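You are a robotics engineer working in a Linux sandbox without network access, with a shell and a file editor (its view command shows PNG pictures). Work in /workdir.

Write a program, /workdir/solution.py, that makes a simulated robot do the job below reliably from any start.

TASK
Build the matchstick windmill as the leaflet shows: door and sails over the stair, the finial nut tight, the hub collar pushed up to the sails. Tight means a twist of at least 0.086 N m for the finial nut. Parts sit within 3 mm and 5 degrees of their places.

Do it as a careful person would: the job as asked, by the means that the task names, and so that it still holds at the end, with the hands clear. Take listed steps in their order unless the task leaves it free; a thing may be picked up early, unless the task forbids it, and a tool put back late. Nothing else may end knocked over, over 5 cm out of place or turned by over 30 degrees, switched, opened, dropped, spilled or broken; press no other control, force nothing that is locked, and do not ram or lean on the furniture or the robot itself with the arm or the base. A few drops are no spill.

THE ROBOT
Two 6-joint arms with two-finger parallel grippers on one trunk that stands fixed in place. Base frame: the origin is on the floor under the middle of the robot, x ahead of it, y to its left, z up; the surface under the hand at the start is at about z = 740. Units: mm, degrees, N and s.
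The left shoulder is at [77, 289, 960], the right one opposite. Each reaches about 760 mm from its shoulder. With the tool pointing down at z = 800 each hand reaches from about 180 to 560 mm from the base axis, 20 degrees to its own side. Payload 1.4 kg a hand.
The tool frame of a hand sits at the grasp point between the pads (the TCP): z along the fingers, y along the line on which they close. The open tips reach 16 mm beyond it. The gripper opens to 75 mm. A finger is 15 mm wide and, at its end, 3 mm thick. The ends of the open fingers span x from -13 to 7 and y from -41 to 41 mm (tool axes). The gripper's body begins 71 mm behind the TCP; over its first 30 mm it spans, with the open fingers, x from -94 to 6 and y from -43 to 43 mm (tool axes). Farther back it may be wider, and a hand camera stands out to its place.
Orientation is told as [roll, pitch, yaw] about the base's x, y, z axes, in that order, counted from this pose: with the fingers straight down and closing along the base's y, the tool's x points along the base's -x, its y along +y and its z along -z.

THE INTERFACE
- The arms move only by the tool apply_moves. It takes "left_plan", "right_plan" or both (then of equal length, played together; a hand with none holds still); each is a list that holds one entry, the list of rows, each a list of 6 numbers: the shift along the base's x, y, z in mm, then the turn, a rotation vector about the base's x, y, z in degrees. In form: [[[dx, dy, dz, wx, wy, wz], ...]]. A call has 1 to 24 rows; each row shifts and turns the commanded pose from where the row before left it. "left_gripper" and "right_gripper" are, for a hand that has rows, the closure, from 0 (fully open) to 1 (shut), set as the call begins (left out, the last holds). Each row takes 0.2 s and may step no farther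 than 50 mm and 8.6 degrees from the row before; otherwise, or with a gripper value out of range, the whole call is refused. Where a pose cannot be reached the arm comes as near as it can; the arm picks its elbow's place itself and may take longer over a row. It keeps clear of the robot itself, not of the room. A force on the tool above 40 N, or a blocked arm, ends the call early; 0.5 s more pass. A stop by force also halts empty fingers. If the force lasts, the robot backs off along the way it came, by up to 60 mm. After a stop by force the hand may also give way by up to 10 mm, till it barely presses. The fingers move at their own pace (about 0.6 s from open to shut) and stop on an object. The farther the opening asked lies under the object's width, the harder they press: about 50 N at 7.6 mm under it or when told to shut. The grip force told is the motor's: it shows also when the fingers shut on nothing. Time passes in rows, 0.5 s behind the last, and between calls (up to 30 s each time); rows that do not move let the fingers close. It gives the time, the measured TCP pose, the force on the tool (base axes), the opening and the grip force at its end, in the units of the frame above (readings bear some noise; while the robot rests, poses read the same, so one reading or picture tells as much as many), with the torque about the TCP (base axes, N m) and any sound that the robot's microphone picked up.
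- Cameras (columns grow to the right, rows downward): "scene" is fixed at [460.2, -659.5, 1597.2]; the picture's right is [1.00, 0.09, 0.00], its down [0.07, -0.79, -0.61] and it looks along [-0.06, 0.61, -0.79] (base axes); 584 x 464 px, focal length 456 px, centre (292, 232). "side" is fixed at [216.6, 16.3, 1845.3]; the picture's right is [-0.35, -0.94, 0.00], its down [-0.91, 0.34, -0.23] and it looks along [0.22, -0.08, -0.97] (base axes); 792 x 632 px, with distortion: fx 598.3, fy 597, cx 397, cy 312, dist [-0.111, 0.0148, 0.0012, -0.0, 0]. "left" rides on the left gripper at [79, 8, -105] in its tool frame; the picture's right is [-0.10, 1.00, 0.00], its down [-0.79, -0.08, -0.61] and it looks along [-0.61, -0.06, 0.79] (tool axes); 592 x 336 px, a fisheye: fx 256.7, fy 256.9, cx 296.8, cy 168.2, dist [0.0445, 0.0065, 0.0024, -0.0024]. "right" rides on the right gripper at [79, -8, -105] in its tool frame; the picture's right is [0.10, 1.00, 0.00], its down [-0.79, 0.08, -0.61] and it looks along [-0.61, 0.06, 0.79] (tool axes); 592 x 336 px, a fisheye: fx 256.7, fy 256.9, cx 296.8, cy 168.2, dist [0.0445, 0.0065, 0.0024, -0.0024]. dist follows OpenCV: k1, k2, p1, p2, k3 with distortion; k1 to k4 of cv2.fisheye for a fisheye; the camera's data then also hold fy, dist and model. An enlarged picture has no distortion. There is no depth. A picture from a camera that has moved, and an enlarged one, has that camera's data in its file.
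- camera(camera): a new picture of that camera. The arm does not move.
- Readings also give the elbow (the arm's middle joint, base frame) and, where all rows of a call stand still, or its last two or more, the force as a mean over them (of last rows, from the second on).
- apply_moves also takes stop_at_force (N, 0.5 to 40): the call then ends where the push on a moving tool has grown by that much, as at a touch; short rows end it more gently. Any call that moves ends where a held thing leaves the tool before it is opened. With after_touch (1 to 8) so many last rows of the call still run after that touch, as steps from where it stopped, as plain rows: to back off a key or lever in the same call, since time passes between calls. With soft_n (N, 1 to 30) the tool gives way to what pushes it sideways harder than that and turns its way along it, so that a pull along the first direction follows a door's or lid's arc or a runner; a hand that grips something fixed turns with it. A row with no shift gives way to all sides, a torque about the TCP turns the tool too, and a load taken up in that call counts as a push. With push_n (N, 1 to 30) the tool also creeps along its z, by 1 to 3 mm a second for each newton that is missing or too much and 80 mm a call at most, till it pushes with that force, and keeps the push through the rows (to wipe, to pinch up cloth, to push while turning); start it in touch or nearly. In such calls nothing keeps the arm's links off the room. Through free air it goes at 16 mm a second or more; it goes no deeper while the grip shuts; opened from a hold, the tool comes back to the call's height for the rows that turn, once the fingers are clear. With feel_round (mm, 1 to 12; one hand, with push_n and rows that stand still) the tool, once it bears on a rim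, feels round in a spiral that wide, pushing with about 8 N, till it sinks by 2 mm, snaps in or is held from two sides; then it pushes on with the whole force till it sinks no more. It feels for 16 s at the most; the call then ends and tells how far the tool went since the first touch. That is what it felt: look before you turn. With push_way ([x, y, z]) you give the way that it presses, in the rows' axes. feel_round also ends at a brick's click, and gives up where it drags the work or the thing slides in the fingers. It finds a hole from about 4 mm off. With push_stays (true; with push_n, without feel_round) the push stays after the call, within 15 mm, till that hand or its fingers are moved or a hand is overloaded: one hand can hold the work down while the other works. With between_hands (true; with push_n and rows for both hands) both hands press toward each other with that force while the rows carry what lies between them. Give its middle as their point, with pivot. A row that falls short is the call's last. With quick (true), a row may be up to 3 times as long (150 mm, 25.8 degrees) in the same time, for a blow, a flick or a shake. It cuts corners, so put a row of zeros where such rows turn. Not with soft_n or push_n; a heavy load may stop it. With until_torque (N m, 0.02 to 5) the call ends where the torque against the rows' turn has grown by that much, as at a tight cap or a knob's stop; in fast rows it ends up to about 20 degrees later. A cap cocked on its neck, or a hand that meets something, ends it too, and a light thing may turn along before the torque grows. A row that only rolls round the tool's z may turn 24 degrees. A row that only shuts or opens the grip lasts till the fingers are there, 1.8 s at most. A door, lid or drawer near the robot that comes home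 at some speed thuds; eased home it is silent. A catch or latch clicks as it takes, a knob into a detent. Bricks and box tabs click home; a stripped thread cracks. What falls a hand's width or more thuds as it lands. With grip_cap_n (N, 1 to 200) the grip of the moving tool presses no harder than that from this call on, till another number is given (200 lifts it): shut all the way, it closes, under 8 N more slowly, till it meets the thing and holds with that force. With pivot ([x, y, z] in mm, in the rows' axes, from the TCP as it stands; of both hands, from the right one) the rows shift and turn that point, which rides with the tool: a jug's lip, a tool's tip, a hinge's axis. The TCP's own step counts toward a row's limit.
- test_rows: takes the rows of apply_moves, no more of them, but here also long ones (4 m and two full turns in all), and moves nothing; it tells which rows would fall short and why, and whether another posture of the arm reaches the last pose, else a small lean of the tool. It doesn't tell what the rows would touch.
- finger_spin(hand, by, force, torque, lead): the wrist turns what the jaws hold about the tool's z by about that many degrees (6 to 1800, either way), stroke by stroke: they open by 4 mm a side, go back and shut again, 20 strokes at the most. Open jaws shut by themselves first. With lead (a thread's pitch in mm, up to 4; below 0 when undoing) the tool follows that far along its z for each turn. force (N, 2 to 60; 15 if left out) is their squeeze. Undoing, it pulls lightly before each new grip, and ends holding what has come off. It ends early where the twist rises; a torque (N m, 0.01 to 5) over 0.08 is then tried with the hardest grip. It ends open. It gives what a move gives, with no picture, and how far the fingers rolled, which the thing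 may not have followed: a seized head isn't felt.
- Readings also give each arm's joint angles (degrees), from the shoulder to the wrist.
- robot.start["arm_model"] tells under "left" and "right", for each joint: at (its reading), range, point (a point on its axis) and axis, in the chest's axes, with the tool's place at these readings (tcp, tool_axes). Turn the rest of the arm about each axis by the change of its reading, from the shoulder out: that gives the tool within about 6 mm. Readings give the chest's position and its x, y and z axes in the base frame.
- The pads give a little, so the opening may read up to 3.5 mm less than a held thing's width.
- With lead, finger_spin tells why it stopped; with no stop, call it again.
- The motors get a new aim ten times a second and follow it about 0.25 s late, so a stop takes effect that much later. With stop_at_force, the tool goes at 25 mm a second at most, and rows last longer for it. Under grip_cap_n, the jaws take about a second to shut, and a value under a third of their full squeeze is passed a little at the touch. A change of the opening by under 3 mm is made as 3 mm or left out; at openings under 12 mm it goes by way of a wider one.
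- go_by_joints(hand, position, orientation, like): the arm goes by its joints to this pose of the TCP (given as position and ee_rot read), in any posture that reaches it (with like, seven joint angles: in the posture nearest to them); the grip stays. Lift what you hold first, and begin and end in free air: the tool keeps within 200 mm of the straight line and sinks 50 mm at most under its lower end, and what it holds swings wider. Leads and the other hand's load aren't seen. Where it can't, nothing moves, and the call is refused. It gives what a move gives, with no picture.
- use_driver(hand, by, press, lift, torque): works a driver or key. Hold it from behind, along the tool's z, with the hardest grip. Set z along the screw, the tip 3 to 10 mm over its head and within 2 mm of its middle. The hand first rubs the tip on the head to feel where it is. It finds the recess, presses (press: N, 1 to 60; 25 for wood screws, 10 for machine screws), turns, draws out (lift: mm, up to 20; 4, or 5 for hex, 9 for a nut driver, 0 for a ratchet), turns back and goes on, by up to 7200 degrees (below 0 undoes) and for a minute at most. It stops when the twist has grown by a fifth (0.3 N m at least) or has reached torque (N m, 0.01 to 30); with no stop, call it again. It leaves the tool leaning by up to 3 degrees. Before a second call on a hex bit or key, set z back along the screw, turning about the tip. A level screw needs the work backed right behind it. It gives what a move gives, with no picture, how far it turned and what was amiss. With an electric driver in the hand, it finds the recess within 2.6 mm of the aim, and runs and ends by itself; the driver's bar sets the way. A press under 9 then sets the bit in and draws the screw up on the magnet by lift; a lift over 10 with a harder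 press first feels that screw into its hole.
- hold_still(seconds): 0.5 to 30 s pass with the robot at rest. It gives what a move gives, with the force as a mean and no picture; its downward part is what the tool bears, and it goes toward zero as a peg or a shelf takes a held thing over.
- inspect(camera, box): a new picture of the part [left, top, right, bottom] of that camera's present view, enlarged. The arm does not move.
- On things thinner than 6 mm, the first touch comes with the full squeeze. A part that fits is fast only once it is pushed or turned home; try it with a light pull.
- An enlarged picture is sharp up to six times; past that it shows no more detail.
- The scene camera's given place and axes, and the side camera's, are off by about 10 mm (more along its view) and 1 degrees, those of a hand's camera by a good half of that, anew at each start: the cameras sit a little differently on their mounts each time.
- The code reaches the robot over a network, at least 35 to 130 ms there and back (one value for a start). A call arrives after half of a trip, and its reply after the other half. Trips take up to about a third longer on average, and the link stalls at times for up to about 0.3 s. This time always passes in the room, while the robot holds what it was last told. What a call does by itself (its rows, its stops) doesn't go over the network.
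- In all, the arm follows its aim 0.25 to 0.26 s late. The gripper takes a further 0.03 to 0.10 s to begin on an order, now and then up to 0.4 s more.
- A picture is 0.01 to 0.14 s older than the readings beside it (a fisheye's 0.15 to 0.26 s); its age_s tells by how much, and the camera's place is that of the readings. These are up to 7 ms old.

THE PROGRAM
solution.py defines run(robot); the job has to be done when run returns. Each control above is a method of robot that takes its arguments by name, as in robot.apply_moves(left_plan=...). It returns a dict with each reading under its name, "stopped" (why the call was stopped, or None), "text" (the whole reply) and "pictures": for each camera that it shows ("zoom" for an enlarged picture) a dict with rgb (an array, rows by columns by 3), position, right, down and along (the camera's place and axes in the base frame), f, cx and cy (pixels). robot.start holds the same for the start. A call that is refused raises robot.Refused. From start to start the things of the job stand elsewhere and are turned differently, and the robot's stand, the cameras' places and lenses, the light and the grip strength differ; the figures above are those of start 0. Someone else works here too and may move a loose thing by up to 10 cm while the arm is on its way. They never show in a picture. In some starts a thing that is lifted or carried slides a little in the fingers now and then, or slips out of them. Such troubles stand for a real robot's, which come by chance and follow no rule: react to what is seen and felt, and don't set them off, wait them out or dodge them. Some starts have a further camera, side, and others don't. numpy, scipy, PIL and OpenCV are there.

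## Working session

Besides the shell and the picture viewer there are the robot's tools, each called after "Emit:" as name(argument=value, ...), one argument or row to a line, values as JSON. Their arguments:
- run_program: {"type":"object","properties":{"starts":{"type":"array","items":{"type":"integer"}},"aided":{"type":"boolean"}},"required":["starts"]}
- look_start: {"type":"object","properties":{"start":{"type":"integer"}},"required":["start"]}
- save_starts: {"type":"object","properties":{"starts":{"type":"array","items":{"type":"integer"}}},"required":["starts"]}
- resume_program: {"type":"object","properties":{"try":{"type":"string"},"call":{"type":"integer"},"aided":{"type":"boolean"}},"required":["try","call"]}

Start 0 reads:
t: 0.0
left_position: [314.7, 113.3, 967.5]
left_ee_rot: [0.2, 0.0, -0.3]
left_ft_force: [-0.7, 0.2, -0.4]
left_moment: [-0.02, 0.0, 0.02]
left_grip_width: 74.9
left_grasp_force: 0.1
left_joint angles: [32.1, 17.8, 0.0, 86.8, 75.6, 90.2, 31.8]
left_elbow: [145.1, 247.1, 1211.1]
right_position: [254.7, -474.6, 963.9]
right_ee_rot: [-0.3, 0.2, -0.6]
right_ft_force: [-0.4, -0.8, -0.2]
right_moment: [0.01, 0.01, 0.01]
right_grip_width: 74.9
right_grasp_force: 0.0
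right_joint angles: [-36.1, 5.3, 0.0, 102.7, 72.0, 90.3, -35.5]
right_elbow: [95.9, -326.0, 1223.0]
chest position: [0.0, 0.2, 960.1]
chest axes: [[1.0, 0.0004, 0.0], [-0.0004, 1.0, 0.0], [0.0, 0.0, 1.0]]
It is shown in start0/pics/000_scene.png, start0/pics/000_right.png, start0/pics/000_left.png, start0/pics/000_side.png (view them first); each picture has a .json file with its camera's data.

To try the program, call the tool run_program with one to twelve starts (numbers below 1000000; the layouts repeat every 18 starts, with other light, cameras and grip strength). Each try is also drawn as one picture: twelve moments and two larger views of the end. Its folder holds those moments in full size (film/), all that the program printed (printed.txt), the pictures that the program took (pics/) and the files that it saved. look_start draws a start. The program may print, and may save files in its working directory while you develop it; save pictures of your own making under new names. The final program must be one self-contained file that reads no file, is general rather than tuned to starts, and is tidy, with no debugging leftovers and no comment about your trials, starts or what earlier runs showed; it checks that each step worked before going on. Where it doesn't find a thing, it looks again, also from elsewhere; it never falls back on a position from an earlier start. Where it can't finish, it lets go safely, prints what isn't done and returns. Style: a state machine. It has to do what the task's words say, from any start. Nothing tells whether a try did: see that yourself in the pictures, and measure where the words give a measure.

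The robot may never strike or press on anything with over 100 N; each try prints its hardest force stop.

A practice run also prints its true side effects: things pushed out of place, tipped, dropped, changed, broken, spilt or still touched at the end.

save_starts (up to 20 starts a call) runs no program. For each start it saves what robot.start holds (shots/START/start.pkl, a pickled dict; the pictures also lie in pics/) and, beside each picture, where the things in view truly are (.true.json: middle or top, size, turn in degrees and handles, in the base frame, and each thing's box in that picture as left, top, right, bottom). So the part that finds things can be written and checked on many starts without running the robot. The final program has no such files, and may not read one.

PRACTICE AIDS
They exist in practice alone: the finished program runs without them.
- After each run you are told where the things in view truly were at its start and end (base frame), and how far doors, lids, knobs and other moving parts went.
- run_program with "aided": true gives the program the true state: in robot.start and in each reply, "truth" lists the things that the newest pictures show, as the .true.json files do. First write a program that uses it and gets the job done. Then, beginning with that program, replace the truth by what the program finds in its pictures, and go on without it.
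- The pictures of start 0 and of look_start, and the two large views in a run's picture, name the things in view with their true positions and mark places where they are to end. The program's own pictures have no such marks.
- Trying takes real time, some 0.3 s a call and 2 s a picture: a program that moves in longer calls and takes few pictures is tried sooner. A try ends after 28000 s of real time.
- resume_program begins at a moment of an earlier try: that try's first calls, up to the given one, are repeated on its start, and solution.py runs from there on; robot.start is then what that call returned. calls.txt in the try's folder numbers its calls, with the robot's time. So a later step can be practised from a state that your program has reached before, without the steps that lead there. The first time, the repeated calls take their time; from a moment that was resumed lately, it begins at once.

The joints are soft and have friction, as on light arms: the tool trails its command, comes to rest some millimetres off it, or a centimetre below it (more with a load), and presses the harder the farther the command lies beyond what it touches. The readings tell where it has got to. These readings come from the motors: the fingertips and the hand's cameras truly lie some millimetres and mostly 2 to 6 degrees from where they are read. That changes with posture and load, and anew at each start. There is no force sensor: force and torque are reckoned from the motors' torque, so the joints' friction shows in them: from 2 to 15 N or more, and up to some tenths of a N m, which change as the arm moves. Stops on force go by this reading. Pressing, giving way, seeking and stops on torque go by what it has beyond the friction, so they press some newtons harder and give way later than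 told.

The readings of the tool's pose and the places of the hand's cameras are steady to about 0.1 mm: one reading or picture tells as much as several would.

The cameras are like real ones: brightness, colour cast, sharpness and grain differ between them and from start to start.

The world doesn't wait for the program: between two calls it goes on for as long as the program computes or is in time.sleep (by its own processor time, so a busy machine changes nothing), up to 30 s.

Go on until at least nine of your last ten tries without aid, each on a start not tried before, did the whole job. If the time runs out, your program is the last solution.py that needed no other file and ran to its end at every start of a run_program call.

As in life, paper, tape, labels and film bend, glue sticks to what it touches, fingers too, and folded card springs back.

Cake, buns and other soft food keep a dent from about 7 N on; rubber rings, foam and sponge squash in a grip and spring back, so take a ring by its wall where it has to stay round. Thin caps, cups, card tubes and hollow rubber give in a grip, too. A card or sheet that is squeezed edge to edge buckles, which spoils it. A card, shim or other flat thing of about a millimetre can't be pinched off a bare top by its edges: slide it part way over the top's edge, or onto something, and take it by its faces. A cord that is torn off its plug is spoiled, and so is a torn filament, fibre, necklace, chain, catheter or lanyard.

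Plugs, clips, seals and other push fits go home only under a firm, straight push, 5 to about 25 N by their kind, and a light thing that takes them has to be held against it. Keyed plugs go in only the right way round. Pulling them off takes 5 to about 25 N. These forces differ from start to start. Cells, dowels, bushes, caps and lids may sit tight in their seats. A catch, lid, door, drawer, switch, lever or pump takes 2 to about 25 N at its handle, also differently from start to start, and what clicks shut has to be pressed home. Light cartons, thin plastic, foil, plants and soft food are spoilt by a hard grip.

```bash
cd /workdir; ls -laR . | head -50; cat start0/pics/*.json; nproc; free -g; python3 --version
```

```text
.:
total 16
drwxr-xr-x  4 agent agent 4096 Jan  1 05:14 .
drwxr-xr-x 22 root  root  4096 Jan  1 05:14 ..
drwxr-xr-x  2 agent agent 4096 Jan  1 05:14 pics
drwxr-xr-x  3 agent agent 4096 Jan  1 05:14 start0

./pics:
total 8
drwxr-xr-x 2 agent agent 4096 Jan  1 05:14 .
drwxr-xr-x 4 agent agent 4096 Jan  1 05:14 ..

./start0:
total 12
drwxr-xr-x 3 agent agent 4096 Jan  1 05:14 .
drwxr-xr-x 4 agent agent 4096 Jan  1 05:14 ..
drwxr-xr-x 2 agent agent 4096 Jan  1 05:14 pics

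./start0/pics:
total 1760
drwxr-xr-x 2 agent agent   4096 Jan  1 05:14 .
drwxr-xr-x 3 agent agent   4096 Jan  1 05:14 ..
-rw-r--r-- 1 agent agent    272 Jan  1  1970 000_left.json
-rw-r--r-- 1 agent agent 310854 Jan  1  1970 000_left.png
-rw-r--r-- 1 agent agent    272 Jan  1  1970 000_right.json
-rw-r--r-- 1 agent agent 329361 Jan  1  1970 000_right.png
-rw-r--r-- 1 agent agent    195 Jan  1  1970 000_scene.json
-rw-r--r-- 1 agent agent 405950 Jan  1  1970 000_scene.png
-rw-r--r-- 1 agent agent    271 Jan  1  1970 000_side.json
-rw-r--r-- 1 agent agent 723780 Jan  1  1970 000_side.png
{"position": [235.3, 122.4, 1071.8], "right": [0.104, 0.9946, 0.0039], "down": [0.7874, -0.0847, 0.6106], "along": [0.6076, -0.0604, -0.7919], "f": 256.7, "cx": 296.8, "cy": 168.2, "fy": 256.9, "dist": [0.0445, 0.0065, 0.0024, -0.0024], "model": "fisheye", "age_s": 0.179}{"position": [176.4, -480.4, 1068.8], "right": [-0.0862, 0.9963, -0.0042], "down": [0.7914, 0.071, 0.6072], "along": [0.6052, 0.049, -0.7945], "f": 256.7, "cx": 296.8, "cy": 168.2, "fy": 256.9, "dist": [0.0445, 0.0065, 0.0024, -0.0024], "model": "fisheye", "age_s": 0.215}{"position": [460.2, -659.5, 1597.2], "right": [0.9958, 0.0915, 0.0], "down": [0.0726, -0.7907, -0.6079], "along": [-0.0556, 0.6054, -0.794], "f": 455.9, "cx": 292.0, "cy": 232.0, "age_s": 0.079}{"position": [216.6, 16.3, 1845.3], "right": [-0.3542, -0.9352, 0.0], "down": [-0.9096, 0.3445, -0.2323], "along": [0.2172, -0.0823, -0.9726], "f": 598.3, "cx": 397.0, "cy": 312.0, "fy": 597.0, "dist": [-0.111, 0.0148, 0.0012, -0.0, 0], "model": "radial", "age_s": 0.096}2
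               total        used        free      shared  buff/cache   available
Mem:               3           0           3           0           0           3
Swap:              0           0           0
Python 3.13.15
```

View /workdir/start0/pics/000_scene.png

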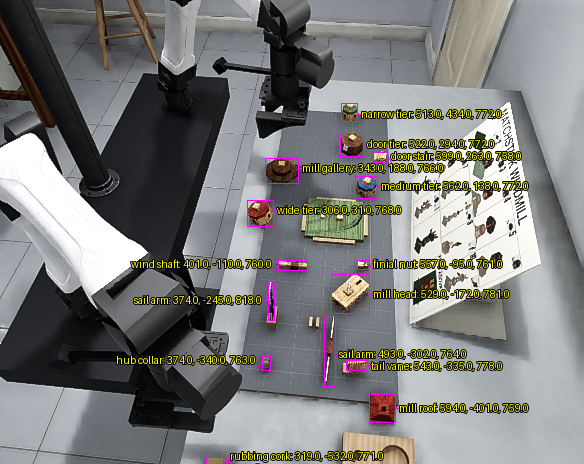

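View /workdir/start0/pics/000_side.png

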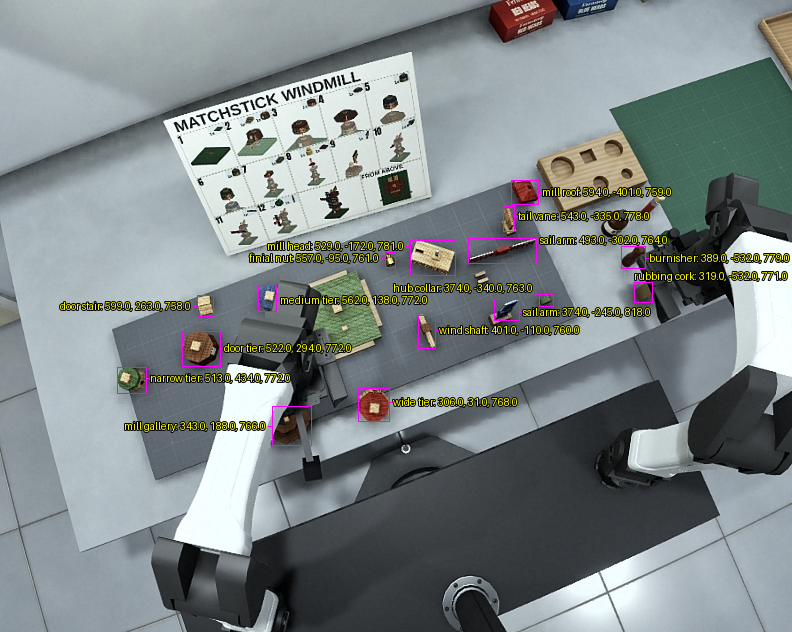

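View /workdir/start0/pics/000_left.png

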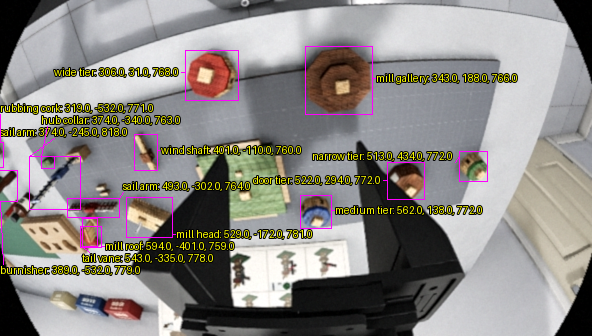

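View /workdir/start0/pics/000_right.png

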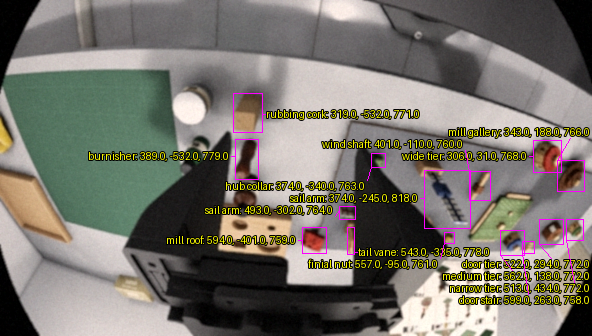

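Emit:
save_starts(
  starts=[0,1,2,3,4,5,6,7,8,9,10,11,12,13,14,15,16,17],
)

```text
shots/0: start.pkl, pics/000_scene.true.json, pics/000_right.true.json, pics/000_left.true.json, pics/000_side.true.json
shots/1: start.pkl, pics/000_scene.true.json, pics/000_right.true.json, pics/000_left.true.json, pics/000_side.true.json
shots/2: start.pkl, pics/000_scene.true.json, pics/000_right.true.json, pics/000_left.true.json, pics/000_side.true.json
shots/3: start.pkl, pics/000_scene.true.json, pics/000_right.true.json, pics/000_left.true.json, pics/000_side.true.json
shots/4: start.pkl, pics/000_scene.true.json, pics/000_right.true.json, pics/000_left.true.json, pics/000_side.true.json
shots/5: start.pkl, pics/000_scene.true.json, pics/000_right.true.json, pics/000_left.true.json, pics/000_side.true.json
shots/6: start.pkl, pics/000_scene.true.json, pics/000_right.true.json, pics/000_left.true.json, pics/000_side.true.json
shots/7: start.pkl, pics/000_scene.true.json, pics/000_right.true.json, pics/000_left.true.json, pics/000_side.true.json
shots/8: start.pkl, pics/000_scene.true.json, pics/000_right.true.json, pics/000_left.true.json, pics/000_side.true.json
shots/9: start.pkl, pics/000_scene.true.json, pics/000_right.true.json, pics/000_left.true.json, pics/000_side.true.json
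shots/10: start.pkl, pics/000_scene.true.json, pics/000_right.true.json, pics/000_left.true.json, pics/000_side.true.json
shots/11: start.pkl, pics/000_scene.true.json, pics/000_right.true.json, pics/000_left.true.json, pics/000_side.true.json
shots/12: start.pkl, pics/000_scene.true.json, pics/000_right.true.json, pics/000_left.true.json, pics/000_side.true.json
shots/13: start.pkl, pics/000_scene.true.json, pics/000_right.true.json, pics/000_left.true.json, pics/000_side.true.json
shots/14: start.pkl, pics/000_scene.true.json, pics/000_right.true.json, pics/000_left.true.json, pics/000_side.true.json
shots/15: start.pkl, pics/000_scene.true.json, pics/000_right.true.json, pics/000_left.true.json, pics/000_side.true.json
shots/16: start.pkl, pics/000_scene.true.json, pics/000_right.true.json, pics/000_left.true.json, pics/000_side.true.json
shots/17: start.pkl, pics/000_scene.true.json, pics/000_right.true.json, pics/000_left.true.json, pics/000_side.true.json
```

```bash
cd /workdir; ls -R shots | head -40; ls pics | head -20; python3 -c "import cv2, numpy, scipy, PIL; print(cv2.__version__, numpy.__version__, scipy.__version__, PIL.__version__)"; pip list 2>/dev/null; which gcc g++ cc
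```

```text
shots:
0
1
10
11
12
13
14
15
16
17
2
3
4
5
6
7
8
9

shots/0:
pics
start.pkl

shots/0/pics:
000_left.json
000_left.png
000_left.true.json
000_right.json
000_right.png
000_right.true.json
000_scene.json
000_scene.png
000_scene.true.json
000_side.json
000_side.png
000_side.true.json

shots/1:
pics
4.12.0 2.3.5 1.16.1 12.3.0which: no gcc in (/usr/local/sbin:/usr/local/bin:/usr/sbin:/usr/bin:/sbin:/bin)
which: no g++ in (/usr/local/sbin:/usr/local/bin:/usr/sbin:/usr/bin:/sbin:/bin)
which: no cc in (/usr/local/sbin:/usr/local/bin:/usr/sbin:/usr/bin:/sbin:/bin)
```

```bash
cd /workdir; cat shots/0/pics/000_scene.true.json | python3 -m json.tool --compact | head -c 6000; echo; python3 -c "
import pickle
s=pickle.load(open('shots/0/start.pkl','rb'))
for k,v in s.items():
    if k=='pictures':
        for c,p in v.items(): print(c,{a:(b if a!='rgb' else b.shape) for a,b in p.items()})
    else: print(k,repr(v))
"
```

```text
{"time_s":0.0,"things":[{"name":"door tier","centre":[522.0,294.0,772.0],"size":[60.0,60.0,41.0],"yaw":-36.0,"tilt":0,"foot_top_z":[752.0,793.0],"box":[340,133,363,156]},{"name":"wide tier","centre":[306.0,31.0,768.0],"size":[55.0,55.0,41.0],"yaw":-115.0,"tilt":16,"foot_top_z":[738.0,798.0],"box":[247,200,273,226]},{"name":"mill gallery","centre":[343.0,188.0,766.0],"size":[84.0,84.0,29.0],"yaw":92.0,"tilt":0,"foot_top_z":[752.0,781.0],"box":[265,158,298,183]},{"name":"medium tier","centre":[562.0,138.0,772.0],"size":[49.0,49.0,41.0],"yaw":-32.0,"tilt":0,"foot_top_z":[752.0,793.0],"box":[355,176,377,198]},{"name":"narrow tier","centre":[513.0,434.0,772.0],"size":[44.0,44.0,41.0],"yaw":-128.0,"tilt":0,"foot_top_z":[752.0,793.0],"box":[341,103,357,121]},{"name":"door stair","centre":[599.0,263.0,758.0],"size":[24.0,32.0,13.0],"yaw":-99.0,"tilt":0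,"foot_top_z":[752.0,765.0],"box":[373,152,387,162]},{"name":"mill head","centre":[529.0,-172.0,781.0],"size":[40.0,75.0,58.0],"yaw":-40.0,"tilt":0,"foot_top_z":[752.0,810.0],"box":[331,274,369,313]},{"name":"mill roof","centre":[594.0,-401.0,759.0],"size":[44.0,44.0,22.0],"yaw":0.0,"tilt":24,"foot_top_z":[740.0,778.0],"box":[369,394,395,422]},{"name":"tail vane","centre":[543.0,-335.0,778.0],"size":[5.0,34.0,53.0],"yaw":-90.0,"tilt":0,"foot_top_z":[752.0,805.0],"box":[346,360,367,370]},{"name":"wind shaft","centre":[401.0,-110.0,760.0],"size":[16.0,16.0,65.0],"yaw":-90.0,"tilt":90,"foot_top_z":[752.0,768.0],"box":[278,260,307,270]},{"name":"sail arm","centre":[493.0,-302.0,764.0],"size":[132.0,7.0,24.0],"yaw":-94.0,"tilt":0,"foot_top_z":[752.0,776.0],"box":[324,317,335,386]},{"name":"sail arm","centre":[374.0,-245.0,818.0],"size":[132.0,7.0,24.0],"yaw":178.0,"tilt":90,"foot_top_z":[752.0,884.0],"box":[268,281,274,320]},{"name":"hub collar","centre":[374.0,-340.0,763.0],"size":[22.0,22.0,12.0],"yaw":-90.0,"tilt":90,"foot_top_z":[752.0,774.0],"box":[262,356,270,370]},{"name":"finial nut","centre":[557.0,-95.0,761.0],"size":[18.0,18.0,25.0],"yaw":-7.0,"tilt":90,"foot_top_z":[752.0,770.0],"box":[357,260,369,269]},{"name":"rubbing cork","centre":[319.0,-532.0,771.0],"size":[26.0,26.0,62.0],"yaw":-90.0,"tilt":0,"foot_top_z":[740.0,802.0],"box":[206,457,226,464]},{"name":"burnisher","centre":[389.0,-532.0,779.0],"size":[22.0,22.0,78.0],"yaw":-90.0,"tilt":0,"foot_top_z":[740.0,818.0]}]}

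stopped None
text 't: 0.0\nleft_position: [314.7, 113.3, 967.5]\nleft_ee_rot: [0.2, 0.0, -0.3]\nleft_ft_force: [-0.7, 0.2, -0.4]\nleft_moment: [-0.02, 0.0, 0.02]\nleft_grip_width: 74.9\nleft_grasp_force: 0.1\nleft_joint angles: [32.1, 17.8, 0.0, 86.8, 75.6, 90.2, 31.8]\nleft_elbow: [145.1, 247.1, 1211.1]\nright_position: [254.7, -474.6, 963.9]\nright_ee_rot: [-0.3, 0.2, -0.6]\nright_ft_force: [-0.4, -0.8, -0.2]\nright_moment: [0.01, 0.01, 0.01]\nright_grip_width: 74.9\nright_grasp_force: 0.0\nright_joint angles: [-36.1, 5.3, 0.0, 102.7, 72.0, 90.3, -35.5]\nright_elbow: [95.9, -326.0, 1223.0]\nchest position: [0.0, 0.2, 960.1]\nchest axes: [[1.0, 0.0004, 0.0], [-0.0004, 1.0, 0.0], [0.0, 0.0, 1.0]]'
t 0.0
left_position [314.7, 113.3, 967.5]
left_ee_rot [0.2, 0.0, -0.3]
left_ft_force [-0.7, 0.2, -0.4]
left_moment [-0.02, 0.0, 0.02]
left_grip_width 74.9
left_grasp_force 0.1
left_joint angles [32.1, 17.8, 0.0, 86.8, 75.6, 90.2, 31.8]
left_elbow [145.1, 247.1, 1211.1]
right_position [254.7, -474.6, 963.9]
right_ee_rot [-0.3, 0.2, -0.6]
right_ft_force [-0.4, -0.8, -0.2]
right_moment [0.01, 0.01, 0.01]
right_grip_width 74.9
right_grasp_force 0.0
right_joint angles [-36.1, 5.3, 0.0, 102.7, 72.0, 90.3, -35.5]
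right_elbow [95.9, -326.0, 1223.0]
chest position [0.0, 0.2, 960.1]
chest axes [[1.0, 0.0004, 0.0], [-0.0004, 1.0, 0.0], [0.0, 0.0, 1.0]]
scene {'position': array([ 460.2, -659.5, 1597.2]), 'right': array([0.9958, 0.0915, 0.    ]), 'down': array([ 0.0726, -0.7907, -0.6079]), 'along': array([-0.0556,  0.6054, -0.794 ]), 'f': 455.9, 'cx': 292.0, 'cy': 232.0, 'age_s': 0.079, 'rgb': (464, 584, 3)}
right {'position': array([ 176.4, -480.4, 1068.8]), 'right': array([-0.0862,  0.9963, -0.0042]), 'down': array([0.7914, 0.071 , 0.6072]), 'along': array([ 0.6052,  0.049 , -0.7945]), 'f': 256.7, 'cx': 296.8, 'cy': 168.2, 'fy': 256.9, 'dist': array([ 0.0445,  0.0065,  0.0024, -0.0024]), 'model': 'fisheye', 'age_s': 0.215, 'rgb': (336, 592, 3)}
left {'position': array([ 235.3,  122.4, 1071.8]), 'right': array([0.104 , 0.9946, 0.0039]), 'down': array([ 0.7874, -0.0847,  0.6106]), 'along': array([ 0.6076, -0.0604, -0.7919]), 'f': 256.7, 'cx': 296.8, 'cy': 168.2, 'fy': 256.9, 'dist': array([ 0.0445,  0.0065,  0.0024, -0.0024]), 'model': 'fisheye', 'age_s': 0.179, 'rgb': (336, 592, 3)}
side {'position': array([ 216.6,   16.3, 1845.3]), 'right': array([-0.3542, -0.9352,  0.    ]), 'down': array([-0.9096,  0.3445, -0.2323]), 'along': array([ 0.2172, -0.0823, -0.9726]), 'f': 598.3, 'cx': 397.0, 'cy': 312.0, 'fy': 597.0, 'dist': array([-0.111 ,  0.0148,  0.0012, -0.    ,  0.    ]), 'model': 'radial', 'age_s': 0.096, 'rgb': (632, 792, 3)}
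arm_model {'left': {'at': [32.14, 17.77, 0.0, 86.76, 75.55, 90.22, 31.78], 'range': [[-148.0, 173.0], [-88.0, 118.0], [0.0, 0.0], [2.0, 175.0], [-88.0, 88.0], [2.0, 178.0], [-118.0, 118.0]], 'point': [[60.0, 300.0, -40.9], [76.9, 289.3, 0.0], [76.9, 289.3, 0.0], [145.2, 246.5, 251.4], [358.7, 112.3, 248.0], [392.1, 91.4, 173.9], [358.7, 112.5, 138.7]], 'axis': [[0.0, 0.0, -1.0], [0.5319, 0.8468, 0.0], [0.0, 0.0, 0.0], [0.5319, 0.8468, 0.0], [0.5319, 0.8468, 0.0], [0.8468, -0.5319, -0.0015], [-0.0007, -0.004, 1.0]], 'slides': [False, False, False, False, False, False, False], 'tcp': [314.8, 113.3, 7.7], 'tool_axes': [[-1.0, 0.0061, -0.0007], [0.0061, 1.0, 0.004], [0.0007, 0.004, -1.0]]}, 'right': {'at': [-36.09, 5.33, 0.0, 102.71, 71.96, 90.34, -35.47], 'range': [[-148.0, 173.0], [-88.0, 118.0], [0.0, 0.0], [2.0, 175.0], [-88.0, 88.0], [2.0, 178.0], [-118.0, 118.0]], 'point': [[60.0, -300.0, -40.9], [76.2, -311.8, 0.0], [76.2, -311.8, 0.0], [96.0, -326.2, 262.9], [299.3, -474.4, 244.0], [331.2, -497.7, 170.0], [299.1, -474.6, 134.7]], 'axis': [[0.0, 0.0, 1.0], [0.5891, 0.8081, 0.0], [0.0, 0.0, 0.0], [0.5891, 0.8081, 0.0], [0.5891, 0.8081, 0.0], [-0.8081, 0.5891, 0.0001], [-0.0036, -0.0047, -1.0]], 'slides': [False, False, False, False, False, False, False], 'tcp': [254.6, -474.7, 3.9], 'tool_axes': [[-0.9999, 0.0108, 0.0035], [0.0108, 0.9999, -0.0047], [-0.0036, -0.0047, -1.0]]}}
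```

```bash
cd /workdir; mkdir -p tmp; python3 -c "
from PIL import Image
for k in range(2):
    W=Image.new('RGB',(584*3,464*3))
    for i in range(9):
        W.paste(Image.open(f'shots/{k*9+i}/pics/000_scene.png'),(584*(i%3),464*(i//3)))
    W.save(f'tmp/scenes{k}.png')
"
```

```text
(no output)
```

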